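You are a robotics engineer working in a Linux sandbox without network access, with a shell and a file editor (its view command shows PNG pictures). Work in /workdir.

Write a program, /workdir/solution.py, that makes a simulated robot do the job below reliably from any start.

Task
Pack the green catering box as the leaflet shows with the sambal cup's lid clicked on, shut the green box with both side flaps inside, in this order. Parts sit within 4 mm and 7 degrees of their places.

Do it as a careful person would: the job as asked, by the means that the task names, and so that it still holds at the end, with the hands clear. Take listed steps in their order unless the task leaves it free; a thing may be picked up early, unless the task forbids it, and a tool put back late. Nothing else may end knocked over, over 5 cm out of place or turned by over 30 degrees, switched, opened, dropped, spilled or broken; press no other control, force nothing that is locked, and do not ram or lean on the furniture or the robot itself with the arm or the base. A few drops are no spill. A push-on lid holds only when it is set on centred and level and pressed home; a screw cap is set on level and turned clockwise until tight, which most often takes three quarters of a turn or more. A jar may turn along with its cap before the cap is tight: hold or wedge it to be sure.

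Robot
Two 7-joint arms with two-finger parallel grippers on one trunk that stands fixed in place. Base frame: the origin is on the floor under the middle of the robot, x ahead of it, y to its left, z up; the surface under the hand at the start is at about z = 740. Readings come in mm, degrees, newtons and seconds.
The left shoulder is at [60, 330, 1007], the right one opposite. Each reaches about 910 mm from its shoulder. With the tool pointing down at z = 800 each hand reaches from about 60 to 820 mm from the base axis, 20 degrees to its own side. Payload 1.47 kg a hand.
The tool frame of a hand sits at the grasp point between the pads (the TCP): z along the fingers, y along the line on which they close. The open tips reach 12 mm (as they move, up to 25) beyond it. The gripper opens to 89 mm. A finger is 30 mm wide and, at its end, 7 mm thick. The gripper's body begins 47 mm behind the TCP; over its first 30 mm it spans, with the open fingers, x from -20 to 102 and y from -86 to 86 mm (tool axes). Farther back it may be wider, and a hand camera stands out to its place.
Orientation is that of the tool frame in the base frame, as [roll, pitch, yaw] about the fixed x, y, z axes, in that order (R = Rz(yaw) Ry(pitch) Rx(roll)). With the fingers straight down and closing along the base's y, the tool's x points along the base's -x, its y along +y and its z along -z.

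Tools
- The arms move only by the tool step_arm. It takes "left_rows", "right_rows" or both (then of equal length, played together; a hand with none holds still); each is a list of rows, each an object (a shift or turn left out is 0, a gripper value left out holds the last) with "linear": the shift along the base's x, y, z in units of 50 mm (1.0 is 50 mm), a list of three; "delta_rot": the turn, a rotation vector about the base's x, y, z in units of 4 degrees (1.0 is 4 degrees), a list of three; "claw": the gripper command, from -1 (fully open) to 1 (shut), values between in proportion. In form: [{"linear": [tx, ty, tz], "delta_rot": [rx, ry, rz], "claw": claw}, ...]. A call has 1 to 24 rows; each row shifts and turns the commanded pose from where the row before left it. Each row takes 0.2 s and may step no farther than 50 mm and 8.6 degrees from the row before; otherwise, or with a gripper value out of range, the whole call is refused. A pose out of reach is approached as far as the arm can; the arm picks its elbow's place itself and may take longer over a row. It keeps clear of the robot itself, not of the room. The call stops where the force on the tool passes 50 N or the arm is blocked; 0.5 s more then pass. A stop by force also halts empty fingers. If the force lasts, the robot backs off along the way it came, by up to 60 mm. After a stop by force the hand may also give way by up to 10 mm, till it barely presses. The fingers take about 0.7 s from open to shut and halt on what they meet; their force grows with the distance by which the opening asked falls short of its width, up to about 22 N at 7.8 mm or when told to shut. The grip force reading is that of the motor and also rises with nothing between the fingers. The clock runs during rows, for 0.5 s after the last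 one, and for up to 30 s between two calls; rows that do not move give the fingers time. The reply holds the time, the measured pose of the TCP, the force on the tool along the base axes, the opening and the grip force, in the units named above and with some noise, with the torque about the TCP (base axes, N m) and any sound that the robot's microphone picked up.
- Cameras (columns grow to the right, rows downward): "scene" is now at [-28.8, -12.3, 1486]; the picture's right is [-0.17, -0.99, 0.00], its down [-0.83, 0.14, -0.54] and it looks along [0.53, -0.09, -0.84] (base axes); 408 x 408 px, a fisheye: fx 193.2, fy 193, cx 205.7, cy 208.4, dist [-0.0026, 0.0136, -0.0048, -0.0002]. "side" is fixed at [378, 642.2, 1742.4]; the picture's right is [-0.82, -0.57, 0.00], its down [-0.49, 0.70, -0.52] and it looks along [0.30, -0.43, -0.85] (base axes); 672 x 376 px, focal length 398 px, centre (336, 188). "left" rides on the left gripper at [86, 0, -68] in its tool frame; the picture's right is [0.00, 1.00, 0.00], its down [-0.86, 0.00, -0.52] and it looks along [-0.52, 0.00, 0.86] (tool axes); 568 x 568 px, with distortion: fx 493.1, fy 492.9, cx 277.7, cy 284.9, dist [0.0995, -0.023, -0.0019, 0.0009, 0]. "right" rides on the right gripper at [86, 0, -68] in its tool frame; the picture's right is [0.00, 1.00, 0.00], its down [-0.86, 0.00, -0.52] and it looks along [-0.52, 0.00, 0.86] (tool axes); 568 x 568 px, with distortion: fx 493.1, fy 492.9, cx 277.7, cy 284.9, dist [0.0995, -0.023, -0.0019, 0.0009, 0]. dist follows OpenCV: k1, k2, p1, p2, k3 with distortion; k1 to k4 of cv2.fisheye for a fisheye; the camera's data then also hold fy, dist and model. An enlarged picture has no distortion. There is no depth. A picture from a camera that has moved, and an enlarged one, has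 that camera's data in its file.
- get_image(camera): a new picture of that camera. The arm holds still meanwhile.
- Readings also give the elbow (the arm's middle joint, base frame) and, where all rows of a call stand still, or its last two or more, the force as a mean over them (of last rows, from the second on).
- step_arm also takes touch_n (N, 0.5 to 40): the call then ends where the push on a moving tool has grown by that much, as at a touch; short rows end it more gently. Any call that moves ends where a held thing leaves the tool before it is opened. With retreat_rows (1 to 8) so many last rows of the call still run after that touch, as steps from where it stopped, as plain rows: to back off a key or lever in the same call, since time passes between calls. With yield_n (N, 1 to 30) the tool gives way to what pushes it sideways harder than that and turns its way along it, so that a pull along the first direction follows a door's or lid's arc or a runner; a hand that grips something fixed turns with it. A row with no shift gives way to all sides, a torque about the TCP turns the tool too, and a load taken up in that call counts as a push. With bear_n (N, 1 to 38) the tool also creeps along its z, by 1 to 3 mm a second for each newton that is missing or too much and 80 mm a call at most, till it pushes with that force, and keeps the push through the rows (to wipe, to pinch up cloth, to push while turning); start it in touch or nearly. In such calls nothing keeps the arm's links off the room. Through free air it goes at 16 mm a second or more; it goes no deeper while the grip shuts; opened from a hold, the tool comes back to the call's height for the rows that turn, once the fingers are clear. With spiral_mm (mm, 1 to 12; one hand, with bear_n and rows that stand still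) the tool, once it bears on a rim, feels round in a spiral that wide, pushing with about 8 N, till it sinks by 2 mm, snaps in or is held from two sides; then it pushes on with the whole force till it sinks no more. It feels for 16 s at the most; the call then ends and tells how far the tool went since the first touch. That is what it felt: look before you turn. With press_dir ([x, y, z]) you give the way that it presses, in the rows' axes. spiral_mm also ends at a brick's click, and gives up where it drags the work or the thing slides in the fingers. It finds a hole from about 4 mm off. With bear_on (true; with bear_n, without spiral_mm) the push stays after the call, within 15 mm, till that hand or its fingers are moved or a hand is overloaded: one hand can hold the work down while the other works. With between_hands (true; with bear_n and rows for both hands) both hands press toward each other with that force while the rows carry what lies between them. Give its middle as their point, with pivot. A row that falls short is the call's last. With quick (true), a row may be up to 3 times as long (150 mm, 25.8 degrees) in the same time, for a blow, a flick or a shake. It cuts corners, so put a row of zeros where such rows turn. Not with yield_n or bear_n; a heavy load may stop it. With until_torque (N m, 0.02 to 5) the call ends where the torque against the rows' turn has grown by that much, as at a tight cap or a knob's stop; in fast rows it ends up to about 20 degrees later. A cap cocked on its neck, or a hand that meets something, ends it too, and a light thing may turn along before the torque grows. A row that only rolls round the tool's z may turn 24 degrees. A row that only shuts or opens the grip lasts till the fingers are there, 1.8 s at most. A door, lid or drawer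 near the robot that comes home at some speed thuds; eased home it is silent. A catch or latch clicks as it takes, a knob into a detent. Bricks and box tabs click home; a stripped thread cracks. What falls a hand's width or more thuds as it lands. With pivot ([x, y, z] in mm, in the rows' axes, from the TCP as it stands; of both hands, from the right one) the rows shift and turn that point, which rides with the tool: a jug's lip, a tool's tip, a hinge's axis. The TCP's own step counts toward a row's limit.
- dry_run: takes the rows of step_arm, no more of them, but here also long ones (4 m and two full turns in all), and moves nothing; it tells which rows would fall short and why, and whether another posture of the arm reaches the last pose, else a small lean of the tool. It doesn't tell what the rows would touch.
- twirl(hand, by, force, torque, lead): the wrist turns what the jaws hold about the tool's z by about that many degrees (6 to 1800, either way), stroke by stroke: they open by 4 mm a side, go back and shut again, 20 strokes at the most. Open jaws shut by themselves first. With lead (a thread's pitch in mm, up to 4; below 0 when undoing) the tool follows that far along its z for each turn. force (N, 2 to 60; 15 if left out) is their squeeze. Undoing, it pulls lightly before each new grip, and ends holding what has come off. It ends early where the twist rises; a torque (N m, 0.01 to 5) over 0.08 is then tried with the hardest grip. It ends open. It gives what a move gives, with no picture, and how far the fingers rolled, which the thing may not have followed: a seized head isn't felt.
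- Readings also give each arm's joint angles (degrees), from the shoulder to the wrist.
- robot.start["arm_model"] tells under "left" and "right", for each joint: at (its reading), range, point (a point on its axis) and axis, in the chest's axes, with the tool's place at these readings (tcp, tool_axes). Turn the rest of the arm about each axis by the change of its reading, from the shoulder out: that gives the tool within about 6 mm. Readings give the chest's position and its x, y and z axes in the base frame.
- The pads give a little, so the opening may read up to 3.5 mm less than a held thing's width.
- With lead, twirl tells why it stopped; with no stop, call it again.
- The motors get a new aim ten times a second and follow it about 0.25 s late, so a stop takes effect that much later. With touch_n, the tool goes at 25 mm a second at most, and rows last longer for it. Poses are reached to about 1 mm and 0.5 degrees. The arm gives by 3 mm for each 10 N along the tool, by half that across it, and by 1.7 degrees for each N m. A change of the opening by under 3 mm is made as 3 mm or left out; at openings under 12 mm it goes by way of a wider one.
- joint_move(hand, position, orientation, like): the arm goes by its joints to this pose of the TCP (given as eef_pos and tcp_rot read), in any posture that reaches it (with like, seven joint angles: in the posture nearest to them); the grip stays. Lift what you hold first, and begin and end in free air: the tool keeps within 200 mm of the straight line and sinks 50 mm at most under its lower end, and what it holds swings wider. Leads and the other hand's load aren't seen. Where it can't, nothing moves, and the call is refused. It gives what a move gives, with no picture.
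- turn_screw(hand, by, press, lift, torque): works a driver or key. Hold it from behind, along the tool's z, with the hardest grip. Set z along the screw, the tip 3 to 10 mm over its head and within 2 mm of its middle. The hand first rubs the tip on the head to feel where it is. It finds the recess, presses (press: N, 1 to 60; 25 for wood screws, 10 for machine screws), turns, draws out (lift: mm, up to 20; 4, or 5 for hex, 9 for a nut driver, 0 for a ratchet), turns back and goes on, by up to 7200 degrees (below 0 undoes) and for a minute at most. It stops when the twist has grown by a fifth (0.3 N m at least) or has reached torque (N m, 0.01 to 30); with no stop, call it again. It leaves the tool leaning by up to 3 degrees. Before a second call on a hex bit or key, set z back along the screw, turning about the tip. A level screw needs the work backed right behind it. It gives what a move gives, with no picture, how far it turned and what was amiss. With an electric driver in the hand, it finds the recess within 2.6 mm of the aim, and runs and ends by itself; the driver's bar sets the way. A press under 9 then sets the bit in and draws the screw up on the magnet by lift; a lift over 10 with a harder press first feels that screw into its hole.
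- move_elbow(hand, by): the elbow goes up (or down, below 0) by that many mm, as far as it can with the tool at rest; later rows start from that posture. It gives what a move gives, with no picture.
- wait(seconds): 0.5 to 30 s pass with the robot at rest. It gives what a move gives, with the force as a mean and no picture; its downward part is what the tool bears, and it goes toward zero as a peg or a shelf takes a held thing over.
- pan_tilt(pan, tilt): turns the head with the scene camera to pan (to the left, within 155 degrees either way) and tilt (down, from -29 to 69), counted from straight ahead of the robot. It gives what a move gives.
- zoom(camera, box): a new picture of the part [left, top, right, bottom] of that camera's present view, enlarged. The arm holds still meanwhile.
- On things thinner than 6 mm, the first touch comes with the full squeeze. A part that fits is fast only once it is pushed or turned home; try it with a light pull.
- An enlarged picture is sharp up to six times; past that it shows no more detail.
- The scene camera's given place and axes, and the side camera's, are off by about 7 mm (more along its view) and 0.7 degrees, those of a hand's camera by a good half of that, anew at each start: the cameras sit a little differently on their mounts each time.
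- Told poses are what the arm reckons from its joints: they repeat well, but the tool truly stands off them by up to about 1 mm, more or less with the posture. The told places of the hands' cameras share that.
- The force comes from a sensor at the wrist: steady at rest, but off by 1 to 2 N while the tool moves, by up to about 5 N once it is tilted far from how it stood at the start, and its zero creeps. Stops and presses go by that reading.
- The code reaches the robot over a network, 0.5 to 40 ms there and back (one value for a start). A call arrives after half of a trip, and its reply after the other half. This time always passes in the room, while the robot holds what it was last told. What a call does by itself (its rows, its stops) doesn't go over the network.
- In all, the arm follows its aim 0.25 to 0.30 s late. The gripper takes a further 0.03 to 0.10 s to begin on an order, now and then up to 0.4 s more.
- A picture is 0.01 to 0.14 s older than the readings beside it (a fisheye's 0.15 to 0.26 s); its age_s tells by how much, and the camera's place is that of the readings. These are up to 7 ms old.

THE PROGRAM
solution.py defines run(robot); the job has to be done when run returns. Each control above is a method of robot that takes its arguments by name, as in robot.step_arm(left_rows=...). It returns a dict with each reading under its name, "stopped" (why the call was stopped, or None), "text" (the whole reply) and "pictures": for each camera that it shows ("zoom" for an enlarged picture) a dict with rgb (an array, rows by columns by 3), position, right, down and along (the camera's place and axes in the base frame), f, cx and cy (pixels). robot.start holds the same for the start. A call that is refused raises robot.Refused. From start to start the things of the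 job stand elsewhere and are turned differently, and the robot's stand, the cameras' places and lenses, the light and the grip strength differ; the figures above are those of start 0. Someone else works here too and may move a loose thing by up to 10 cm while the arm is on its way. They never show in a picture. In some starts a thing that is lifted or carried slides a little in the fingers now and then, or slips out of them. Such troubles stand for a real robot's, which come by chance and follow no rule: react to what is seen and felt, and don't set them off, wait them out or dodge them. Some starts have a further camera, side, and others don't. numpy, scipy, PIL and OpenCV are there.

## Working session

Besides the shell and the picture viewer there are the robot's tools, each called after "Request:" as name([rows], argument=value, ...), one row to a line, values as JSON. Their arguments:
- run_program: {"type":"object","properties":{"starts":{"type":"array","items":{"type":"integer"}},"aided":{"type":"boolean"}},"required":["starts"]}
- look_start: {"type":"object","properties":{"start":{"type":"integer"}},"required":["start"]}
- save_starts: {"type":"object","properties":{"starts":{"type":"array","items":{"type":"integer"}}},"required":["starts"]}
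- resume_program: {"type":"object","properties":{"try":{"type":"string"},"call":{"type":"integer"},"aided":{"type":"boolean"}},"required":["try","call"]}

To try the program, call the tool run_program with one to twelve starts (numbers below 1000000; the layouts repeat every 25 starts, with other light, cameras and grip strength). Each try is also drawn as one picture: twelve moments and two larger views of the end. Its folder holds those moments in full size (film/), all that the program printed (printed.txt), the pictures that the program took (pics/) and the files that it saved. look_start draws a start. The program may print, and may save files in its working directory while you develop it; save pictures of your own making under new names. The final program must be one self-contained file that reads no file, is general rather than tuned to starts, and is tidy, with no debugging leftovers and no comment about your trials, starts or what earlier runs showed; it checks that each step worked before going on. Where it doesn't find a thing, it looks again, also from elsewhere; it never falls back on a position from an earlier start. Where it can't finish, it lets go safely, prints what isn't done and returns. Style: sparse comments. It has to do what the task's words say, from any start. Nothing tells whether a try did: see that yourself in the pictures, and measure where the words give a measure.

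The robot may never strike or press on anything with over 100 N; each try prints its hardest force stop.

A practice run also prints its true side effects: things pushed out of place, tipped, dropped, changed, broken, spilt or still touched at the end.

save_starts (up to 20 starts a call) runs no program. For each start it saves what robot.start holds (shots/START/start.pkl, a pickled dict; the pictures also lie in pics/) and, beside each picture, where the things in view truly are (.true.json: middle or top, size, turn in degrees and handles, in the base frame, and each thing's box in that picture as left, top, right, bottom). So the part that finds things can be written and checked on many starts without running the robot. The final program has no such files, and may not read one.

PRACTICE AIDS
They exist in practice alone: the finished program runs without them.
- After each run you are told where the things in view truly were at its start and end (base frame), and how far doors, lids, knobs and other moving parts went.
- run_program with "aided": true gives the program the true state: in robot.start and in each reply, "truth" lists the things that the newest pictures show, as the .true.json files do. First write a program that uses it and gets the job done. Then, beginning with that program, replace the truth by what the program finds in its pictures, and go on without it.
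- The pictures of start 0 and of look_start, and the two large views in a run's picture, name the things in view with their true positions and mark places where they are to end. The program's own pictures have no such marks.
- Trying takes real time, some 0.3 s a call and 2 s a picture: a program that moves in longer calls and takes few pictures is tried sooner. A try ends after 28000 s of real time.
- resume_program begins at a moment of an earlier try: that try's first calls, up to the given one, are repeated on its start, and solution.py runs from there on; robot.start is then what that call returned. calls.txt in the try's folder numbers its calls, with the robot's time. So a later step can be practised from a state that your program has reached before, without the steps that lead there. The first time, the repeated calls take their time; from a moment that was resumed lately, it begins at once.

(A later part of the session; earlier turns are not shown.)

```bash
cd /workdir; cat dev/g.sh dev/lg.sh dev/wrap.py; N=60 dev/g.sh 065 117
```

```text
#!/bin/bash
# short digest of a run's logs
for d in /workdir/runs/$1_start${2:-*}; do echo "== ${d##*_start} $(( ($(stat -c %Y $d/log.txt)-$(stat -c %Y $d/solution.py))/60 ))min"
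grep -E "LOCATE|HOLLOW|RESCUE|SLIP|NOWAY|TROUBLE in (pack|shut|set_box|recover)|MOVED|POSTURE|Error" $d/log.txt | grep -v "slipped out" | sed -E "s/\['pack', //; s/ from \[[^]]*\]//; s/ \[7[0-9.]*, [0-9.]*\] box.*//; s/ out \[.*//; s/\.0([], ])/\1/g; s/  +/ /g; s/^\[([0-9]+) [0-9]+\]/\1/" | cut -c1-130 | head -${N:-24}; done
#!/bin/bash
# lg.sh run start pattern before after : the log round the first match
grep -m${M:-1} -E -B${4:-6} -A${5:-6} "$3" /workdir/runs/$1_start$2/log.txt | sed -E "s/\.0([], ])/\1/g; s/\. / /g; s/\.\]/]/g; s/  +/ /g; s/\[ /[/g; s/^\[([0-9]+) [0-9]+\]/\1/; s/the force on the tool changed.*tool got/TOUCH/; s/; the commanded pose is now the measured one//" | grep -vE "^[0-9]+ (unload|recover|TROUBLE in pack)" | cut -c1-${W:-150}


# ================= dev only
import pickle, time as _time, traceback
np.set_printoptions(precision=1, suppress=True, linewidth=200)
SHORT={'green catering box':'box','divided liner':'liner','paper rice parcel':'rice','fried drumstick':'drumstick','sambal cup':'cup','sambal cup lid':'cap','fried tofu':'tofu','fried tempeh':'tempeh','baby cucumber':'cucumber'}
BEGAN=_time.time(); WALL=[2100]
TRACE=open('trace.txt','w'); TR={}; HELD=set(); LOG=open('log.txt','w'); SHOTS=[]; J=[None]; NC=[0]; CTX=[]
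def log(*a): print(f"[{NC[0]} {J[0].rig.state['time']:.0f}]",*a,file=LOG,flush=True)
def tpose(n):
    t=TR[n]; return shift(*t['centre'][:2],t['centre'][2]-t['size'][2]/2)@rz(t['yaw'])
def terr(n,P):
    if n not in TR or P is None: return ''
    T=tpose(n); per=360 if n in('box','liner','drumstick') else 180
    d=apply(P,(0,0,TR[n]['size'][2]/2))-TR[n]['centre']; d=d@level(P)[:3,:3]
    return f"err {d} "+('' if n in ROUND else f"{(yaw_of(P)-yaw_of(T)+per/2)%per-per/2:.1f}")
KNOWN={'stopped','text','time','chest position','chest axes','head pan, tilt','truth','arm_model','pictures'}|{h+'_'+k for h in('left','right') for k in('eef_pos','tcp_rot','contact_force','mean force','ft_torque','grip_width','finger_force','joint angles','elbow')}|{'taken'}|{h+" joints allow a turn about the tool's z of" for h in('left','right')}; SAID=set()
def joints(): return ' '.join(a.name[0]+str(a.read('joint angles').round().astype(int).tolist()).replace(' ','') for a in J[0].arms)
_call=Rig.call
def call(self,tool,**k):
    if _time.time()-BEGAN>WALL[0]: raise RuntimeError('wall time is up')
    t0=self.state['time']; r=_call(self,tool,**k); NC[0]+=1
    if tool!='get_image':
        hs=[a for a in self.arms if a.name+'_rows' in k or k.get('hand')==a.name]
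        print(NC[0],'/'.join(CTX[-2:]),tool[:5],max([len(k.get(a.name+'_rows',[])) for a in self.arms]),f"{r['time']-t0:.1f}s",*[f"{a.name[0]} {a.pose[:3,3].round(1)} {a.read('joint angles').round().astype(int).tolist()} w{a.width} g{a.read('finger_force')} F{a.force}" for a in hs],file=TRACE,flush=True)
    for t in r.get('truth') or []:
        n=SHORT.get(t['name'],t['name']); o=TR.get(n)
        if o and n in SIZE and n not in HELD and not any(a.load and a.load.name==n for a in self.arms) and norm(np.subtract(t['centre'],o['centre']))>8: log('  MOVED',n,o['centre'],'->',t['centre'],t['yaw'],t['tilt'],'/'.join(CTX))
        if n in HELD and not any(a.load and a.load.name==n for a in self.arms): HELD.discard(n)
        TR[n]=t
    HELD.update(a.load.name for a in self.arms if a.load)
    if r.get('stopped'): log('STOP',tool,r['stopped'][:200],joints())
    extra=set(r)-KNOWN
    lines=[l for l in r['text'].split('\n') if l and l.split(':')[0] not in KNOWN and not l.startswith('stopped')]
    for l in lines:
        key=''.join(c for c in l if not c.isdigit())[:40]
        if key not in SAID or 'sound' in l or 'hear' in l: SAID.add(key); log('TEXT',tool,l[:260])
    return r
Rig.call=call
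_snap=Eyes.snap
def snap(self,arm):
    v=_snap(self,arm); v.index=len(SHOTS)
    pic=dict(v.picture); pic['rgb']=cv2.imencode('.png',np.asarray(pic['rgb']))[1]
    SHOTS.append(dict(tool=v.tool.copy(),hand=arm.name,pic=pic,width=arm.width,truth=dict(TR),at=dict(self.scene.at),load=arm.load and tuple(arm.load[:2]),near=v.near,hinges=self.scene.hinges.copy(),ctx=list(CTX),call=NC[0],mount=arm.mount,grey=arm.grey,packed=self.scene.contents()))
    if arm.load and arm.load.name in TR: log('  held',v.index,terr(arm.load.name,v.tool@arm.load.pose),'tilt',TR[arm.load.name].get('tilt'),arm.width,arm.read('finger_force'),'J3',arm.read('joint angles')[2])
    return v
Eyes.snap=snap
_fit=Eyes.fit
def fit(self,name,views,guess,*a,**k):
    f=_fit(self,name,views,guess,*a,**k)
    if not CTX or CTX[-1] not in('search','locate','hollow_up'): log('  fit',name,[v.index for v in views],f'{f.agreement:.2f} moved {apart(f.pose,guess):.1f}',terr(name,f.pose),f.hinges if name=='box' else '')
    return f
Eyes.fit=fit
def traced(cls,fn,after=None,quiet=False):
    f=getattr(cls,fn)
    def g(self,*a,**k):
        CTX.append(fn); t=_time.process_time()
        if not quiet: log(fn,*[x if isinstance(x,str) else x.name for x in a if isinstance(x,(str,Arm))])
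        try: r=f(self,*a,**k)
        except Trouble as e: log('TROUBLE in',fn,e); raise
        finally: CTX.pop()
        if after: after(self,r,*a)
        return r
    setattr(cls,fn,g)
traced(Eyes,'search',lambda s,r,n,v,*a:log('  search',n,len(v),f'{r[0][0]:.2f}',terr(n,r[0].pose)) if 'locate' not in CTX else 0,True)
traced(Eyes,'calibrate',lambda s,r,*a:log('  mounts',*[np.r_[(inv(m.told_mount)@m.mount)[:3,3],10*turn_between(m.told_mount,m.mount)] for m in s.rig.arms],terr('box',s.scene.at.get('box'))))
def desc(G): return f"{round(bearing(G[:3,1])+90)%360}/{np.degrees(np.arcsin(G[2,0])):.0f}"
traced(Job,'take',lambda s,r,n,w:log('  took',w.arm.name,desc(w.grasp),f'cost {w.cost:.0f} width {w.arm.width} force {w.arm.read("finger_force")}'))
traced(Eyes,'locate',lambda s,r,n,v,p:log('  LOCATE',n,[w.index for w in v],f'{r.agreement:.2f}',r.pose is not None and f"tilt {tilt_of(r.pose):.0f} true {TR.get(n,{}).get('tilt')} err {middle(n,r.pose)-TR.get(n,{}).get('centre',0)} in {s.scene.after(n,r.pose).inside(n)}"),True)
traced(Eyes,'hollow_up',lambda s,r,*a:log('  HOLLOW',np.array(r)*100,TR.get('cap',{}).get('tilt')),True)
_plan=rescue_plan
def rescue_plan(arms,scene,name,detour=True):
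    t=_time.process_time(); r=_plan(arms,scene,name,detour)
    if detour:
        pickle.dump(dict(scene=vars(scene),start=START,wall=arms[0].rig.wall,name=name),open(f'rescue_{NC[0]}.pkl','wb'))
        log('  RESCUE',name,f'{_time.process_time()-t:.0f}s',r and f"{r[0].arm.name} cost {r[0].cost:.0f} pick {desc(scene.at[name]@r[0].grasp)} place {desc(r[1]@r[0].grasp)} tilt {tilt_of(r[1]):.0f} at {r[1][:3,3]} w {r[0].grip.width:.0f}/{r[0].grip.approach:.0f} out {r[0].out}")
    return r
traced(Job,'tucked',lambda s,r:log('  tucked',r))
for fn in ('survey','rescue','unload','bring','put','hunt','set_aside','set_box','shut','inspect','nudge','slide','click','press_cap','look_round_box','unfork','recover','tuck_in','press_lid','bend_lid','turn_over','lower','drag_box','uncover'): traced(Job,fn)
def result(n):
    if n not in TR or 'box' not in TR: return '?'
    B=tpose('box'); want=Scene(); want.at['box']=B; want.at['liner']=want.target('liner'); want.at['cup']=want.target('cup'); W=want.target(n); per=360 if n in('liner','drumstick') else 180
    return f"{n[:4]}{apply(inv(W),TR[n]['centre'])-(0,0,TR[n]['size'][2]/2)}"+('' if n in ROUND else f"{(TR[n]['yaw']-yaw_of(B)+per/2)%per-per/2:.0f}")
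def packed(s,r,n):
    log('  ALL',*[result(m) for m in s.scene.contents()])
    log('  RESULT',result(n),'believed',s.scene.error(n),joints()); pickle.dump(dict(wall=s.rig.wall,at=s.scene.at,trodden=s.scene.trodden,hinges=s.scene.hinges,clicked=s.scene.clicked,dishes=s.scene.dishes,mounts=[(a.mount,a.told_mount,a.grey) for a in s.arms],start=START),open(f'state_{NC[0]}.pkl','wb'))
traced(Job,'pack',packed)
_grip=Arm.grip
def peek(arm,tag):
    n=arm.load.name; J[0].eyes.snap(arm)
    if n in TR and n!='box': log('  '+tag,result(n),'tilt',TR[n]['tilt'],'box',TR['box']['centre'],TR['box']['yaw'],result('liner'),'lid',TR.get('box lid',{}).get('now'),'hand',arm.name[0],desc(inv(arm.load.pose)))
def grip(self,w):
    let=self.load and TR and CTX and CTX[-1]=='put'
    if let: peek(self,'BEFORE')
    r=_grip(self,w)
    if let: J[0].rig.call('wait',seconds=0.5); peek(self,'AFTER')
    if w<55 and w!=GRIP['box'].approach and w not in(18,44,40) and CTX and CTX[-1] in ('take','tuck_in','press_lid'): log('  grip',w,self.width,self.read('finger_force'))
    return r
Arm.grip=grip
_creep=Job.creep
def creep(self,arm,depth,idle,done,*a):
    z=arm.pose[:3,3]; n=NC[0]; r=_creep(self,arm,depth,idle,done,*a); log('  creep',depth,r,NC[0]-n,arm.pose[:3,3]-z,arm.force-idle,self.rig.heard[-30:]); return r
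Job.creep=creep
_check=Job.check_load
def check_load(self,arm,view=None):
    if not arm.load: return
    n=arm.load.name; P=arm.pose@arm.load.pose; O=arm.load.origin
    try: return _check(self,arm,view)
    except Trouble:
        J[0].rig.call('wait',seconds=1); J[0].rig.call('get_image',camera='scene'); J[0].eyes.snap(arm); t=TR.get(n,{})
        log('  SLIP',n,CTX,'from',O[:3,3],'at',P[:3,3],'lies',t.get('centre'),t.get('yaw'),'tilt',t.get('tilt'),t.get('foot_top_z'),'box',self.scene.at.get('box',np.eye(4))[:2,3]); raise
Job.check_load=check_load
_swing=Arm.swing
def swing(self,pose,like):
    q=self.read('joint angles'); r=_swing(self,pose,like)
    if np.abs(self.read('joint angles')-like).max()>25: log('  POSTURE',self.name,q.round(),'like',like.round(),'got',self.read('joint angles').round(),pose[:3,3].round())
    return r
Arm.swing=swing
_travel=Job.travel
def travel(self,arm,*goals,**k):
    try: return _travel(self,arm,*goals,**k)
    except Trouble as e:
        if 'no free way' in str(e):
            log('  NOWAY',arm.name,arm.pose[:3,3],joints(),goals[0][:3,3],len(goals)); pickle.dump(dict(scene=vars(self.scene),state={k:v for k,v in self.rig.state.items() if k!='pictures'},arm=arm.name,goals=goals,wall=self.rig.wall,load=arm.load and tuple(arm.load[:4])+(None,)),open(f'noway_{NC[0]}.pkl','wb'))
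        raise
Job.travel=travel
_init=Job.__init__
def init(self,robot): _init(self,robot); J[0]=self
Job.__init__=init
_run=run
def run(robot):
    global START
    START={k:v for k,v in robot.start.items() if k!='pictures'}; START['pictures']={h:robot.start['pictures'][h] for h in ('left','right') if h in robot.start.get('pictures',{})}
    t=_time.process_time()
    try: _run(robot)
    except Exception: log(traceback.format_exc()); print(traceback.format_exc()[-300:])
    pickle.dump(dict(shots=SHOTS,start=START),open('shots.pkl','wb'))
    print(f"t={J[0].rig.state['time']:.0f} cpu={_time.process_time()-t:.0f}",*([result(n) for n in ORDER] if TR else []))
== 117 32min
414 SLIP cucumber 'bring'] at [ 706.7 -244. 812.2] lies [686, -245, 756] 77 tilt 0
429 LOCATE cucumber [102, 103, 104, 105] 0.89 tilt 0 true 0 err [-0.2 -0.1 0.5] in False
455 SLIP cucumber 'bring'] at [669.4 5.8 811.5] lies [674, -49, 752] 77 tilt 0
472 LOCATE cucumber [116, 117, 118, 119] 0.95 tilt 0 true 0 err [-0.5 -0.5 0.5] in False
```

```bash
cd /workdir; grep -n -E "ALL" runs/065_start117/log.txt | tail -2 | cut -c1-250; awk '/\] shut/{f=1} f' runs/065_start117/log.txt | cut -c1-170 | head -50; awk '/shut|tuck_in|press_lid|unfork/' runs/065_start117/trace.txt | cut -c1-230 | sed -E 's/\[-?[0-9]+, -?[0-9]+, -?[0-9]+, -?[0-9]+, -?[0-9]+, -?[0-9]+, -?[0-9]+\]//g' | grep -v joint | head -70
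```

```text
316:[397 620]   ALL line[ 0.3 -1.  -0.5]0 drum[-0.9  1.4 -0.5]1 rice[ 0.4 -0.4 -1.5]0 cup[ 0.7  1.  -1.5] cap[ 0.7  1.  -0.5] tofu[-0.8  1.  -1. ]2 temp[-0.8 -0.2 -1.5]1
466:[655 984]   ALL line[ 0.   0.  -0.5]-1 drum[ 1.1 -0.8 -0.5]1 rice[ 0.8 -3.6 -1.5]0 cup[ 0.3 -3.1 -1.5] cap[ 0.3 -3.1 -0.5] tofu[-0.7 -1.7 -1. ]0 temp[ 0.2 -3.2 -1.5]0 cucu[ 1.5 -2.6 -1. ]0
[655 984] shut
[655 984] look_round_box
[668 1007]   fit box [138, 139, 140, 141, 142, 143] 0.93 moved 0.1 err [ 0.7 -0.1 -0.5] -0.3 [107.9   0.4   0.7]
[668 1007]   fit box [138, 139, 140, 141, 142, 143] 0.53 moved 0.1 err [ 0.8 -0.1 -0.5] -0.3 [-2.6  0.2  0.2]
[668 1007]   fit box [138, 139, 140, 141, 142, 143] 0.47 moved 0.1 err [ 0.8 -0.1 -0.5] -0.3 [-9.8  1.3  0.9]
[668 1007]   fit box [138, 139, 140, 141, 142, 143] 0.42 moved 0.1 err [ 0.8 -0.1 -0.5] -0.3 [26.7 -0.5 -0.4]
[668 1007]   fit box [138, 139, 140, 141, 142, 143] 0.48 moved 0.0 err [ 0.9 -0.1 -0.5] -0.3 [24.7 -0.   0.5]
[668 1007]   fit box [138, 139, 140, 141, 142, 143] 0.42 moved 0.1 err [ 0.8 -0.1 -0.5] -0.3 [32.8 -0.1  0.3]
[668 1007]   fit box [138, 139, 140, 141, 142, 143] 0.43 moved 0.1 err [ 0.8 -0.1 -0.5] -0.3 [39.8 -0.3 -0.9]
[668 1007]   fit box [138, 139, 140, 141, 142, 143] 0.44 moved 0.1 err [ 0.8 -0.1 -0.5] -0.3 [47.3 -0.4 -1.1]
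[668 1007]   fit box [138, 139, 140, 141, 142, 143] 0.46 moved 0.1 err [ 0.8 -0.1 -0.5] -0.3 [55.4 -0.6  0.3]
[668 1007]   fit box [138, 139, 140, 141, 142, 143] 0.49 moved 0.1 err [ 0.8 -0.1 -0.5] -0.3 [63.6 -0.8  0.9]
[668 1007]   fit box [138, 139, 140, 141, 142, 143] 0.51 moved 0.1 err [ 0.8 -0.1 -0.5] -0.3 [72.1  0.2 -1.5]
[668 1007]   fit box [138, 139, 140, 141, 142, 143] 0.49 moved 0.1 err [ 0.8  0.  -0.5] -0.3 [81.3 -0.  -0.6]
[668 1007]   fit box [138, 139, 140, 141, 142, 143] 0.53 moved 0.1 err [ 0.8  0.  -0.5] -0.3 [88.5 -5.8 -5.9]
[668 1007]   fit box [138, 139, 140, 141, 142, 143] 0.57 moved 0.1 err [ 0.8  0.  -0.5] -0.3 [97.7 -2.8 -2.8]
[668 1007]   fit box [138, 139, 140, 141, 142, 143] 0.93 moved 0.1 err [ 0.7 -0.1 -0.5] -0.3 [107.9   0.4   0.7]
[668 1007]   fit box [138, 139, 140, 141, 142, 143] 0.93 moved 0.1 err [ 0.7 -0.1 -0.5] -0.3 [107.9   0.4   0.7]
[668 1007]   fit box [138, 139, 140, 141, 142, 143] 0.93 moved 0.1 err [ 0.7 -0.1 -0.5] -0.3 [107.9   0.4   0.7]
[668 1007]   fit box [138, 139, 140, 141, 142, 143] 0.93 moved 0.1 err [ 0.7 -0.1 -0.5] -0.3 [107.9   0.4   0.8]
[668 1007]   fit box [138, 139, 140, 141, 142, 143] 0.72 moved 0.1 err [ 0.8 -0.  -0.5] -0.3 [113.5   3.4   3.5]
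[668 1007] tuck_in
[670 1016]   grip 34 33.7 0.2
[674 1024]   fit box [144] 0.89 moved 0.6 err [ 0.2  0.2 -0.5] -0.2 [107.9   0.4   0.7]
[676 1029]   grip 3.5 3.2 0.1
[678 1034]   grip 12 12.4 0.2
[680 1036]   grip 34 34.0 0.0
[682 1041]   fit box [145] 0.89 moved 0.7 err [ 0.3 -0.9 -0.5] 0.1 [107.1  98.   -0.8]
[684 1046]   grip 3.5 2.4 0.1
[686 1056]   grip 0 0.3 3.1
[687 1057]   grip 12 12.1 0.1
[688 1058]   grip 0 0.3 16.8
[691 1061]   creep 1 True 3 [0.2 0.3 0. ] [-0.4 -0.2  6.2] snap
[696 1070] unfork
[702 1083] look_round_box
[717 1108]   fit box [146, 147, 148, 149, 150, 151] 0.88 moved 1.1 err [ 0.4  0.6 -0.5] -0.4 [47.4 92.  92. ]
[717 1108]   fit box [146, 147, 148, 149, 150, 151] 0.69 moved 1.2 err [ 0.6  0.6 -0.5] -0.4 [-2.4 92.  92. ]
[717 1108]   fit box [146, 147, 148, 149, 150, 151] 0.57 moved 1.2 err [ 0.5  0.6 -0.5] -0.4 [ 5.3 92.  92. ]
[717 1108]   fit box [146, 147, 148, 149, 150, 151] 0.52 moved 11.4 err [-11.5   0.6  -0.5] -0.4 [24.6 92.  92. ]
[717 1108]   fit box [146, 147, 148, 149, 150, 151] 0.52 moved 12.8 err [12.5  0.6 -0.5] -0.4 [24.6 92.  92. ]
[717 1108]   fit box [146, 147, 148, 149, 150, 151] 0.88 moved 1.1 err [ 0.4  0.6 -0.5] -0.4 [47.4 92.  92. ]
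[717 1108]   fit box [146, 147, 148, 149, 150, 151] 0.88 moved 1.1 err [ 0.4  0.6 -0.5] -0.4 [47.4 92.  92. ]
[717 1108]   fit box [146, 147, 148, 149, 150, 151] 0.88 moved 1.1 err [ 0.4  0.6 -0.5] -0.4 [47.4 92.  92. ]
[717 1108]   fit box [146, 147, 148, 149, 150, 151] 0.88 moved 1.1 err [ 0.4  0.6 -0.5] -0.4 [47.4 92.  92. ]
[717 1108]   fit box [146, 147, 148, 149, 150, 151] 0.88 moved 1.1 err [ 0.4  0.6 -0.5] -0.4 [47.4 92.  92. ]
[717 1108]   fit box [146, 147, 148, 149, 150, 151] 0.53 moved 1.2 err [ 0.6  0.6 -0.5] -0.4 [69.6 91.3 92.1]
[717 1108]   fit box [146, 147, 148, 149, 150, 151] 0.50 moved 1.2 err [ 0.6  0.6 -0.5] -0.4 [78.6 92.1 89.7]
[717 1108]   fit box [146, 147, 148, 149, 150, 151] 0.26 moved 1.2 err [ 0.6  0.6 -0.5] -0.4 [87.9 97.  95. ]
[717 1108]   fit box [146, 147, 148, 149, 150, 151] 0.26 moved 1.2 err [ 0.6  0.6 -0.5] -0.4 [96.1 91.9 92.5]
[717 1108]   fit box [146, 147, 148, 149, 150, 151] 0.26 moved 1.2 err [ 0.6  0.6 -0.5] -0.4 [104.1  91.2  92.2]
670 shut/tuck_in step_ 1 1.1s l [ 430.2  311.1 1167.3]  w33.7 g0.2 F[-1.1 -0.1 -0.6]
671 shut/tuck_in step_ 24 5.6s l [576.1  39.6 965.1]  w33.7 g0.0 F[-0.8 -0.4  1.1]
672 shut/tuck_in step_ 3 1.2s l [583.   28.9 956.8]  w33.7 g0.1 F[-0.7 -0.1  1.1]
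675 shut/tuck_in step_ 6 3.9s l [562.9  33.6 889.8]  w33.7 g0.1 F[-1.  -0.1  1.3]
676 shut/tuck_in step_ 1 0.9s l [562.9  33.5 889.8]  w3.2 g0.1 F[-1.2 -0.3  1.1]
677 shut/tuck_in step_ 17 3.9s l [526.6   9.1 899.7]  w3.6 g0.1 F[-1.   0.1  1.4]
678 shut/tuck_in step_ 1 1.0s l [526.6   9.1 899.6]  w12.4 g0.2 F[-1.1  0.1  1.2]
679 shut/tuck_in step_ 3 1.1s l [526.4   4.4 900.1]  w12.4 g0.0 F[-1.2 -0.1  1.3]
680 shut/tuck_in step_ 1 1.4s r [ 430.3 -310.6 1167.2]  w34.0 g0.0 F[ 0.7  0.  -1. ]
681 shut/tuck_in step_ 23 5.2s r [ 518.1 -226.6  957.2]  w34.3 g0.0 F[-0.3  0.8 -0.4]
683 shut/tuck_in step_ 6 3.9s r [ 497.2 -221.6  890.4]  w34.0 g0.1 F[-0.2  0.7 -0.2]
684 shut/tuck_in step_ 1 1.2s r [ 497.2 -221.4  890.4]  w2.4 g0.1 F[-0.4  0.5 -0.2]
685 shut/tuck_in step_ 17 3.9s r [ 479.  -181.2  899.7]  w0.3 g2.9 F[-0.2  0.5 -0.7]
686 shut/tuck_in step_ 1 5.6s r [ 479.1 -181.1  899.7]  w0.3 g3.1 F[ 0.   0.8 -0.7]
687 shut/tuck_in step_ 1 0.9s r [ 479.1 -181.1  899.7]  w12.1 g0.1 F[-0.1  0.8 -0.5]
688 shut/tuck_in step_ 1 1.1s r [ 479.1 -181.1  899.6]  w0.3 g16.8 F[-0.1  0.8 -0.7]
689 shut/tuck_in step_ 3 1.2s r [ 479.3 -181.1  899.5]  w0.3 g16.3 F[-0.3  0.6  2. ]
690 shut/tuck_in step_ 3 1.1s r [ 479.5 -180.9  899.6]  w0.3 g16.1 F[-0.9  0.5  3.9]
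691 shut/tuck_in step_ 3 1.1s r [ 479.3 -180.8  899.6]  w0.3 g16.4 F[-0.6  0.3  5.5]
692 shut/tuck_in step_ 6 1.8s l [505.9   9.7 898. ]  w12.4 g0.1 F[-0.8 -0.2  0.7] r [ 457.9 -175.7  897.5]  w0.3 g16.3 F[0.2 0.7 4.2]
693 shut/tuck_in step_ 6 1.7s l [484.8  14.2 892.2]  w12.4 g0.0 F[-0.5 -0.2 -0.2] r [ 438.2 -170.6  891. ]  w0.3 g15.8 F[ 1.5 -1.1  4.9]
694 shut/tuck_in step_ 6 1.8s l [467.9  19.2 881.8]  w12.4 g0.1 F[-0.3 -0.3 -0.7] r [ 419.2 -165.9  880.3]  w0.3 g16.6 F[ 1.3 -2.3  4.5]
695 shut/tuck_in step_ 6 1.7s l [450.7  22.8 868.1]  w12.4 g0.1 F[-0.5  0.3 -1.8] r [ 403.3 -162.5  865.9]  w0.3 g16.0 F[ 2.8 -1.7  4. ]
696 shut/tuck_in step_ 6 1.7s l [439.2  26.6 850.4]  w12.4 g0.1 F[-0.5 -0.1 -2.4] r [ 390.9 -158.7  847.6]  w0.3 g16.1 F[ 1.6 -3.1  4.5]
697 tuck_in/unfork step_ 1 0.8s l [439.2  26.6 850.4]  w12.4 g0.0 F[-0.6 -0.1 -2.3]
698 tuck_in/unfork step_ 1 1.3s r [ 390.6 -158.7  847.5]  w13.9 g0.0 F[ 1.5 -2.1  0.5]
699 tuck_in/unfork step_ 14 3.4s l [480.1  16.4 971.5]  w12.4 g0.0 F[-0.5  0.1  0. ]
701 tuck_in/unfork step_ 14 3.4s r [ 430.4 -168.1  968.8]  w13.9 g0.1 F[ 0.2 -0.2  0. ]
704 shut/look_round_box step_ 1 1.3s r [ 402.6  -46.5 1045.8]  w88.7 g0.0 F[ 0.7 -1.5  0.8]
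712 shut/look_round_box step_ 1 1.3s l [ 451.   -34.7 1045.5]  w88.7 g0.1 F[-2.  -0.1 -1.2]
723 shut/press_lid step_ 1 1.4s r [ 418.4 -193.5 1016.7]  w0.0 g17.2 F[ 1.1 -1.2 -0.4]
725 shut/press_lid step_ 19 4.4s r [395.3 -60.  825.6]  w0.0 g16.9 F[ 0.3 -0.2  0.1]
726 shut/press_lid step_ 3 1.1s r [395.4 -59.8 823.8]  w0.0 g17.3 F[ 0.2  0.  -0.3]
727 shut/press_lid step_ 3 1.2s r [395.4 -60.  822.6]  w0.0 g17.0 F[0.4 0.  0.1]
728 shut/press_lid step_ 3 1.1s r [395.4 -59.7 820.7]  w0.0 g17.2 F[ 0.2 -0.1 -0.1]
729 shut/press_lid step_ 3 1.1s r [395.4 -60.  819.9]  w0.0 g17.3 F[ 0.4 -0.3  0. ]
730 shut/press_lid step_ 3 1.2s r [395.6 -59.5 818.9]  w0.0 g15.1 F[-0.4 -0.3  2.9]
731 shut/press_lid step_ 3 1.1s r [395.5 -59.6 818.8]  w0.0 g15.0 F[1.  0.3 3.1]
732 shut/press_lid step_ 3 1.1s r [395.6 -59.4 818.6]  w0.0 g14.6 F[-0.5 -0.8  7.1]
733 shut/press_lid step_ 4 1.4s r [394.2 -60.9 853.8]  w0.0 g16.7 F[ 0.   0.2 -0.3]
735 shut/look_round_box step_ 1 1.3s r [ 403.3  -47.4 1045.9]  w88.7 g0.1 F[ 0.7 -1.3  0.7]
```

```bash
cd /workdir; cat src/c_things.py
```

```text
# ---------------------------------------------------------------- the things, each with its origin in the middle of its base

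RIM = (105.5, 69.1, 56.7)
FOOT = (95, 62.8)
LID = (101.9, 139.5)
LID_AT_REST = 105.0
ALMOST_IN = 65.0
HALF_SHUT = 48.0
FOLDED = 98.0
SPRUNG = 52.0
FLAP = [(0, 22.5), (18, 20), (26, 12), (47.5, 15), (47.5, 73), (0, 136)]
DIVIDERS = [((-23.7, -58), (-23.7, 58)), ((-23.7, 8.2), (86, 8.2)), ((-86, -23.6), (-23.7, -23.6)),
            ((26.3, -58), (26.3, 8.2)), ((59, -58), (59, 8.2))]
EDGES = [(-86.7, -58.8), (86.7, -58.8), (86.7, 58.8), (-86.7, 58.8)]
WALLS = [(a, b, 19.3) for a, b in DIVIDERS] + [(a, b, 25.5) for a, b in zip(EDGES, EDGES[1:] + EDGES[:1])]
SIZE = {'box': (211, 138, 57), 'liner': (176, 120, 26), 'rice': (54, 75, 40), 'drumstick': (98, 42, 32), 'cup': (40, 40, 30),
        'cap': (45, 45, 10), 'tofu': (27, 56, 29), 'tempeh': (21, 57, 32), 'cucumber': (55, 26, 25)}
PLACE = {'liner': ('box', (0, 0, 1)), 'rice': ('liner', (-55.8, 17.7, 3)), 'drumstick': ('liner', (30.9, 33.5, 3)),
         'cup': ('liner', (0.4, -24.5, 3)), 'cap': ('cup', (0, 0, 23)), 'tofu': ('liner', (42.4, -25, 3)),
         'tempeh': ('liner', (72.8, -25, 3)), 'cucumber': ('liner', (-55.6, -40.8, 3))}
ORDER = ('liner', 'drumstick', 'rice', 'cup', 'cap', 'tofu', 'tempeh', 'cucumber')
THINGS = ('box',) + ORDER
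ROUND = ('cup', 'cap')
FOODS = ('rice', 'drumstick', 'tofu', 'tempeh', 'cucumber')
# How a thing may come to lie after a fall, and from what tilt it drops back onto its base.
LYING = {'rice': [ry(82), ry(-82)], 'drumstick': [rx(75), rx(-75)], 'cup': [ry(85), ry(180)], 'tofu': [ry(90)], 'tempeh': [ry(90)]}
STEADY = {'rice': 25, 'drumstick': 40, 'cup': 12, 'cap': 30, 'tofu': 18, 'tempeh': 10, 'cucumber': 30}


def middle(name, pose):
    return apply(pose, (0, 0, SIZE[name][2] / 2))


def lid_frame(angle):
    """In the box's frame; the lid runs along -y from its hinge, and is shut at 0."""
    return shift(0, *RIM[1:]) @ rx(-angle)


def flap_frame(side, angle, fold):
    return lid_frame(angle) @ shift(side * LID[0]) @ ry(side * fold)


def box_blocks(angle, *folds):
    parts = [block((-FOOT[0], FOOT[0]), (-FOOT[1], FOOT[1]), (0, 1)),
             block((-LID[0], LID[0]), (-LID[1] - 3, 0), (-0.5, 4), lid_frame(angle))]
    for side, fold in zip((-1, 1), folds):
        flap = flap_frame(side, angle, fold)
        parts += [block((-1, 0), (-66, 66), (0, 58), rz(90 - 90 * side) @ shift(FOOT[0]) @ ry(10.9)),
                  block((-1, 0), (-101, 101), (0, 57.4), rz(90 * side) @ shift(FOOT[1]) @ ry(7)),
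                  block((0, side * 47.5), (-78, -13), (-0.5, 3), flap),
                  block((0, side * 24), (-115, -78), (-0.5, 3), flap)]
    return parts


def solid(name):
    x, y, z = np.array(SIZE[name]) / (2, 2, 1)
    if name == 'liner':
        return [block((-x, x), (-y, y), (0, 3))] + [
            block((min(a[0], b[0]) - 1, max(a[0], b[0]) + 1), (min(a[1], b[1]) - 1, max(a[1], b[1]) + 1), (0, top))
            for a, b, top in WALLS]
    if name in ROUND:
        return [block((-0.96 * x, 0.96 * x), (-0.4 * x, 0.4 * x), (0, z), rz(a)) for a in (0, 45, 90, 135)]
    if name == 'drumstick':
        return [block((-x + 3, 2), (-y + 2, y - 2), (0, z - 3)), block((2, x), (-11, 11), (3, z - 6))]
    return [block((-x + 1, x - 1), (-y + 1, y - 1), (0, z - 2))]


def alike(name):
    """The turns about the vertical that leave a thing looking the same."""
    step = 30 if name in ROUND else 360 if name in ('box', 'liner', 'drumstick') else 180
    return np.array([rz(angle) for angle in range(0, 360, step)])


class Scene:
    """Where the things are believed to be, and the angles of the box's lid and flaps."""

    def __init__(self):
        self.at, self.trodden, self.dishes, self.failed, self.fallen = {}, [], [], [], set()
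        self.hinges, self.clicked = np.array([LID_AT_REST, 0, 0]), False

    def after(self, name, pose):
        """The scene as it would be with a thing at another pose."""
        then = copy.deepcopy(self)
        then.move(name, pose)
        return then

    def shape(self, name):
        return box_blocks(*self.hinges) if name == 'box' else solid(name)

    def blocks(self, *without):
        return [b for name, pose in self.at.items() if name not in without for b in carried(pose, self.shape(name))]

    def obstacles(self, *without):
        """The things, the table, the trunk, and what lies behind the things, where the leaflet and the bottle stand."""
        room = [block((0, 1200), (-900, 900), (TABLE - 50, TABLE)), block((-200, 150), (-200, 200), (0, 1600))]
        for y in range(-600, 601, 200):
            back = max([780] + [spot[0] + 50 for spot in self.trodden if abs(spot[1] - y) < 220])
            room.append(block((0, 200), (-100, 100), (0, 310), shift(back, y, TABLE) @ ry(30)))
        return self.blocks(*without) + room

    def inside(self, name):
        if name == 'box' or not {'box', name} <= self.at.keys():
            return False
        return (np.abs(middle(name, inv(self.at['box']) @ self.at[name])[:2]) < RIM[:2]).all()

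    def stands(self, name):
        return tilt_of(self.at[name]) < 1 and self.at[name][2, 3] < TABLE + (30 if name == 'cap' else 6)

    def contents(self):
        return [name for name in ORDER if self.inside(name)]

    def move(self, name, pose):
        if name == 'box':
            self.at.update({rider: pose @ inv(self.at[name]) @ self.at[rider] for rider in self.contents()})
        if name == 'cap' and self.clicked:
            self.at['cup'] = pose @ inv(shift(*PLACE['cap'][1]))
        self.at[name] = pose
        self.trodden.append(pose[:2, 3])

    def target(self, name):
        parent, spot = PLACE[name]
        base = self.target('cup') if name == 'cap' and self.clicked else self.at[parent]
        return shift(*base[:3, 3]) @ rz(yaw_of(self.at['box' if parent == 'box' else 'liner'])) @ shift(*spot)

    def error(self, name):
        """How far a thing is from its place, in mm and in degrees."""
        pose, target = self.at[name], self.target(name)
        turn = tilt_of(pose) if name in ROUND else norm(turn_between(pose @ alike(name), target)).min()
        return np.array([norm(middle(name, pose) - middle(name, target)), turn])

    def remedy(self, name):
        """The shift and the turn that bring a thing to its place, counted half from the liner and half from the box."""
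        pose, ideal = self.at[name], self.after('liner', self.target('liner'))
        turns = turn_between(pose @ alike(name), self.target(name))[:, 2]
        return ((self.target(name) + ideal.target(name)) / 2 - pose)[:2, 3], min(turns, key=abs) * (name in FOODS)

    def floors(self, name, point):
        """The heights of what may lie under a thing at that point."""
        if name != 'liner' and self.after(name, shift(*point)).inside(name):
            return [TABLE + (4 if self.inside('liner') else 1)]
        away = min((norm((dish[:3, 3] - point)[:2]) for dish, _ in self.dishes), default=0 if name in FOODS else np.inf)
        return [floor for floor, likely in ((TABLE, away > 40), (TABLE + 4, away < 100)) if likely]

    @property
    def capped(self):
        return self.clicked or self.inside('cap') and self.error('cap')[0] < 5

    def packed(self, name):
        if name == 'cup' and self.clicked:
            return True
        return self.inside(name) and (self.error(name) < (16 if name in ROUND else 10, 12)).all() and (name != 'cap' or self.clicked)


# ---------------------------------------------------------------- how each thing is held

def pinch(point, heading, lean, width, depth=0.0, roll=0.0):
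    """The tool's pose when the pads' lowest corner reaches depth past point."""
    corner = np.interp(abs(lean), [0, 20], [15.5, 5])
    ahead = np.sign(lean) * (15.5 * np.cos(np.radians(lean)) - corner)
    above = 15.5 * abs(np.sin(np.radians(lean))) - depth
    return shift(*point) @ rz(heading) @ rx(roll) @ shift(ahead, 0, above) @ downward(0, lean) @ shift(z=-tip(width))


Grip = collections.namedtuple('Grip', 'width approach squeeze release drop')
GRIP = {'box': Grip(0.4, 24, 0, 14, shift(0, 0, 0.5)),
        'liner': Grip(2, 18, 0, 12, shift(0, 0, 0.5)),
        'rice': Grip(52, 72, 50, 57, shift(0, 1, 8)),
        'drumstick': Grip(39, 60, 36.5, 43, shift(1, -2, 14) @ rz(-2)),
        'cup': Grip(39.6, 60, 36, 45, shift(-0.8, 0, 0.5)),
        'cap': Grip(44.6, 62, 37, 49, shift(0, 0, 0.5)),
        'tofu': Grip(23.5, 44, 25.8, 28, shift(0, 0, 10)),
        'tempeh': Grip(20, 40, 17.5, 23.5, shift(0, 0, 10)),
        'cucumber': Grip(24.8, 44, 22.5, 28, shift(0, 1.5, 14))}
LEANS = (0, 12, 20, 26, 32, 38, -12, -20)
HOVER = 72.0


@functools.cache
def grasps(name):
    """Ways to hold a thing, as the tool's poses in the thing's frame, and how much each is disliked."""
    if name == 'box':
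        ways = [((s * 101.5, -10, 35), h, 0, 11 * s * np.sign(h)) for s in (1, -1) for h in (-90, 90)]
        ways += [((x, -66.5, 35), h, 0, 7 if h == 0 else -7) for x in (0, -45, 45) for h in (0, 180)]
    elif name == 'liner':
        ways = [((x, y, 8), h, 0, 0) for x, y in ((0, 8.2), (-55, -23.6), (62, 58.8), (-60, 58.8)) for h in (0, 180)]
        ways += [((x, y, 8), h, 0, 0) for x, y in ((-23.7, 31), (26.3, -22), (59, -22)) for h in (90, -90)]
    elif name == 'drumstick':
        ways = [((-20, 0, 14.3), h, 5, 19 if h == 0 else -19) for h in (0, 180)]
    else:
        height = {'rice': 17, 'cup': 15, 'cap': 1.5, 'tofu': 14.5, 'tempeh': 19, 'cucumber': 11.5}[name]
        headings = range(0, 360, 30) if name in ROUND else (0, 180) if name == 'cucumber' else (90, -90)
        ways = [((0, 0, height), h, 0, 0) for h in headings]
    poses = [pinch(point, h, lean, GRIP[name].width, depth, roll) for point, h, depth, roll in ways for lean in LEANS]
    return np.array(poses), np.array([abs(lean) + 12 * (lean < 0) + 0.1 * norm(w[0][:2]) for w in ways for lean in LEANS])


def fork(side, angle, fold, width=3.5, back=0.0, aside=0.0, out=0.0):
    """The tool's pose, in the box's frame, when the fingers straddle a flap from above."""
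    return (flap_frame(side, angle, fold) @ shift((30 + out) * side, -74 - back, -aside) @ rx(-90) @ rz(90 + 90 * side)
            @ shift(z=-tip(width)))
```

```bash
cd /workdir; sed -n 316,467p runs/065_start117/log.txt | sed -E "s/\.0([], ])/\1/g; s/\. / /g; s/\.\]/]/g; s/  +/ /g; s/\[ /[/g; s/^\[([0-9]+) [0-9]+\]/\1/" | awk '$1>472' | cut -c1-150
```

```text
477 fit box [120, 121] 0.92 moved 0.4 err [0.7 0.1 -0.5] 0.3 [105 -0.1 0.8]
477 fit box [120] 0.95 moved 0.6 err [0.1 -0.1 -0.5] 0.4 [105.3 -0.7 0.7]
477 fit box [121] 0.98 moved 0.2 err [0.8 0.2 -0.5] 0.4 [106.5 0.3 0.5]
477 fit liner [120, 121] 0.63 moved 0.1 err [0.5 0.7 -0 ] -0.2 
477 fit drumstick [120, 121] 0.95 moved 0.2 err [1.3 -0.1 -0 ] 0.1 
477 fit rice [120, 121] 0.65 moved 0.1 err [1 0 1] -0.5 
477 fit cap [120, 121] 0.90 moved 0.2 err [0.5 -0.2 -0 ] 
477 fit tofu [120, 121] 0.73 moved 0.1 err [0.8 0 0.5] -0.3 
477 fit tempeh [120, 121] 0.82 moved 0.3 err [0.4 -0.2 1 ] -0.1 
477 pack cucumber
477 take cucumber
481 fit cucumber [122] 0.97 moved 0.1 err [-0.7 0.2 0.5] -0.6 
484 fit cucumber [123] 0.97 moved 1.6 err [0.9 0.7 0.5] 0.1 
489 fit cucumber [124] 0.81 moved 0.6 err [0.5 0.2 0.5] -0.1 
490 grip 22.5 24 4.1
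491 took right 180/12 cost 42 width 24 force 3.7
491 bring right
493 held 125 err [-1.2 -0.1 -0.1] 0 tilt 0 24 4.7 J3 2.5
493 fit cucumber [125] 0.98 moved 0.6 err [-1.1 -0 0.2] -0.3 
495 held 126 err [-0.8 0.3 0.2] 0.7 tilt 0 24 4.5 J3 4.2
495 fit cucumber [126] 0.94 moved 1.5 err [-1.3 0.3 1.7] 0.4 
495 fit cucumber [126] 0.63 moved 0.2 err [-0.9 0.4 0.2] 0.7 
495 fit box [126] 0.67 moved 1.5 err [-0.7 -0.6 -0.5] 0.3 [106 0.3 0.5]
497 held 127 err [-1.6 -0.4 0 ] 0.7 tilt 0 24 4.2 J3 5.0
497 fit cucumber [127] 0.91 moved 1.5 err [-2 -0.5 1.5] 0.4 
497 fit cucumber [127] 0.60 moved 0 err [-1.6 -0.4 0 ] 0.7 
497 fit box [127] 0.59 moved 0.3 err [-0.8 -0.4 -0.5] 0.6 [106 0.3 0.5]
498 put right
498 lower right
500 held 128 err [-0.9 0.3 -0.3] 0.2 tilt 0 24 4 J3 5.6
500 BEFORE cucu[0.3 0.1 14 ]0 tilt 0 box [435, -69, 769] -105 line[0.3 -1 -0.5]0 lid -10.3 hand r 180/12
503 held 129 err [-2.9 3.9 14.8] -0.8 tilt 0 27.5 0 J3 5.6
503 AFTER cucu[2.2 -1.4 -1 ]0 tilt 0 box [434, -68, 769] -104 line[0 0 -0.5]-1 lid -10.4 hand r 180/12
504 inspect
509 fit box [130, 131] 0.92 moved 1.2 err [0.9 0.2 -0.5] -0.3 [106 -0 0.6]
509 fit box [130] 0.97 moved 0.8 err [0.2 0.2 -0.5] -0.3 [106 -0.4 0.7]
509 fit box [131] 0.98 moved 0.2 err [1.1 0.2 -0.5] -0.3 [105.9 0.3 0.8]
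509 fit liner [130, 131] 0.69 moved 5.5 err [0.9 -5.7 -0 ] 0.5 
509 fit drumstick [130, 131] 0.95 moved 0.2 err [0.5 0.1 -0 ] -0.6 
509 fit rice [130, 131] 0.65 moved 3 err [0.8 -0.4 1 ] -0.7 
509 fit cap [130, 131] 0.88 moved 0.2 err [-0 0 -0] 
509 fit tofu [130, 131] 0.74 moved 0.1 err [0.2 0.3 0.5] -0 
509 fit tempeh [130, 131] 0.79 moved 0.1 err [0.8 0.3 1 ] 0.3 
509 fit cucumber [130, 131] 0.89 moved 3.3 err [0.9 0.1 0.5] -0.9 
509 slide drumstick
518 creep 0.9 True 5 [-0.3 0.2 -3.7] [0.1 0 2.4] snap
520 slide rice
532 creep 0.9 True 8 [0.6 -0.1 -5.8] [-0.2 0.3 2.4] snap
534 slide cap
545 creep 0.9 True 7 [0.2 0.1 -5.4] [-0.5 -0.6 2.5] snap
547 slide tofu
560 creep 0.9 True 7 [-0.1 0.2 -5.6] [-0.1 0.2 1.4] snap
562 slide tempeh
577 creep 0.9 True 9 [0.7 0.4 -6.5] [-1.4 -0.5 4 ] snap
579 slide cucumber
593 creep 0.9 True 8 [0.2 0.2 -5.6] [-0.4 0.5 3.7] snap
595 inspect
600 fit box [132, 133] 0.93 moved 0.2 err [0.8 0.1 -0.5] -0.2 [106.3 -0.1 1.1]
600 fit box [132] 0.97 moved 0.6 err [0.1 -0.1 -0.5] -0.3 [106.5 -0.5 0.8]
600 fit box [133] 0.98 moved 0.2 err [0.9 0.1 -0.5] -0.2 [107 0.3 0.6]
600 fit liner [132, 133] 0.61 moved 0.1 err [0.8 -5.8 -0 ] 0.5 
600 fit drumstick [132, 133] 0.95 moved 1.3 err [0.4 -0.3 -0 ] 0.2 
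600 fit rice [132, 133] 0.65 moved 6.2 err [0.5 0.5 1 ] -0.6 
600 fit cap [132, 133] 0.89 moved 4.5 err [0.5 -0.4 -0 ] 
600 fit tofu [132, 133] 0.73 moved 2.2 err [0 -0 0.5] -0.2 
600 fit tempeh [132, 133] 0.78 moved 2 err [0.2 0.2 1 ] -0.6 
600 fit cucumber [132, 133] 0.74 moved 1.9 err [0.5 -0.4 0.5] -0.7 
600 slide drumstick
612 creep 0.9 True 5 [0.1 -0.2 -2.8] [-0.6 -0.3 3.7] snap
614 slide tofu
626 creep 0.9 True 9 [0.3 0 -8 ] [-0.6 0.3 1.6] snap
628 inspect
633 fit box [134, 135] 0.88 moved 0.2 err [0.7 0.2 -0.5] -0.3 [106.1 0.2 0.8]
633 fit box [134] 0.96 moved 0.8 err [0 -0 -0.5] -0.3 [106.4 -0.6 0.8]
633 fit box [135] 0.94 moved 0.5 err [1.2 0.4 -0.5] -0.3 [107.2 0.3 0.6]
633 fit liner [134, 135] 0.59 moved 0.1 err [0.8 -5.7 -0 ] 0.3 
633 fit drumstick [134, 135] 0.94 moved 1 err [0.1 -0.1 -0 ] -0.6 
633 fit rice [134, 135] 0.65 moved 0.2 err [0.6 0.6 1 ] -0.7 
633 fit cap [134, 135] 0.90 moved 0.2 err [0.3 -0.3 -0 ] 
633 fit tofu [134, 135] 0.77 moved 0.7 err [0.3 -0 0.5] 0.3 
633 fit tempeh [134, 135] 0.81 moved 0.3 err [-0.1 0.1 1 ] -0.8 
633 fit cucumber [134, 135] 0.69 moved 0.1 err [0.4 -0.1 0.5] -0.4 
633 slide drumstick
645 creep 0.9 True 5 [0 0 -3.8] [-0.6 0.8 3.4] snap
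647 inspect
655 fit box [136, 137] 0.91 moved 0.3 err [0.9 -0 -0.5] -0.3 [106.9 -0.2 0.5]
655 fit box [136] 0.97 moved 0.7 err [0.2 0.1 -0.5] -0.3 [106.7 -0.5 0.6]
655 fit box [137] 0.95 moved 0.3 err [1.2 -0.1 -0.5] -0.3 [106.7 0.3 0.7]
655 fit liner [136, 137] 0.58 moved 0 err [0.9 -6 -0 ] 0.4 
655 fit drumstick [136, 137] 0.94 moved 0.1 err [0.4 -0.4 -0 ] -0.6 
655 fit rice [136, 137] 0.65 moved 0 err [0.8 0.3 1 ] -0.6 
655 fit cap [136, 137] 0.90 moved 0.1 err [0.4 -0.6 -0 ] 
655 fit tofu [136, 137] 0.75 moved 0.1 err [0.5 -0.3 0.5] 0.4 
655 fit tempeh [136, 137] 0.80 moved 0.1 err [0.1 -0.2 1 ] -0.7 
655 fit cucumber [136, 137] 0.81 moved 0.1 err [0.6 -0.4 0.5] -0.2 
655 ALL line[0 0 -0.5]-1 drum[1.1 -0.8 -0.5]1 rice[0.8 -3.6 -1.5]0 cup[0.3 -3.1 -1.5] cap[0.3 -3.1 -0.5] tofu[-0.7 -1.7 -1 ]0 temp[0.2 -3.2 -1.5]0 cuc
655 RESULT cucu[1.5 -2.6 -1 ]0 believed [2.9 0.4] l[-6,-18,0,103,13,96,85] r[39,-18,3,145,-22,36,51]
```

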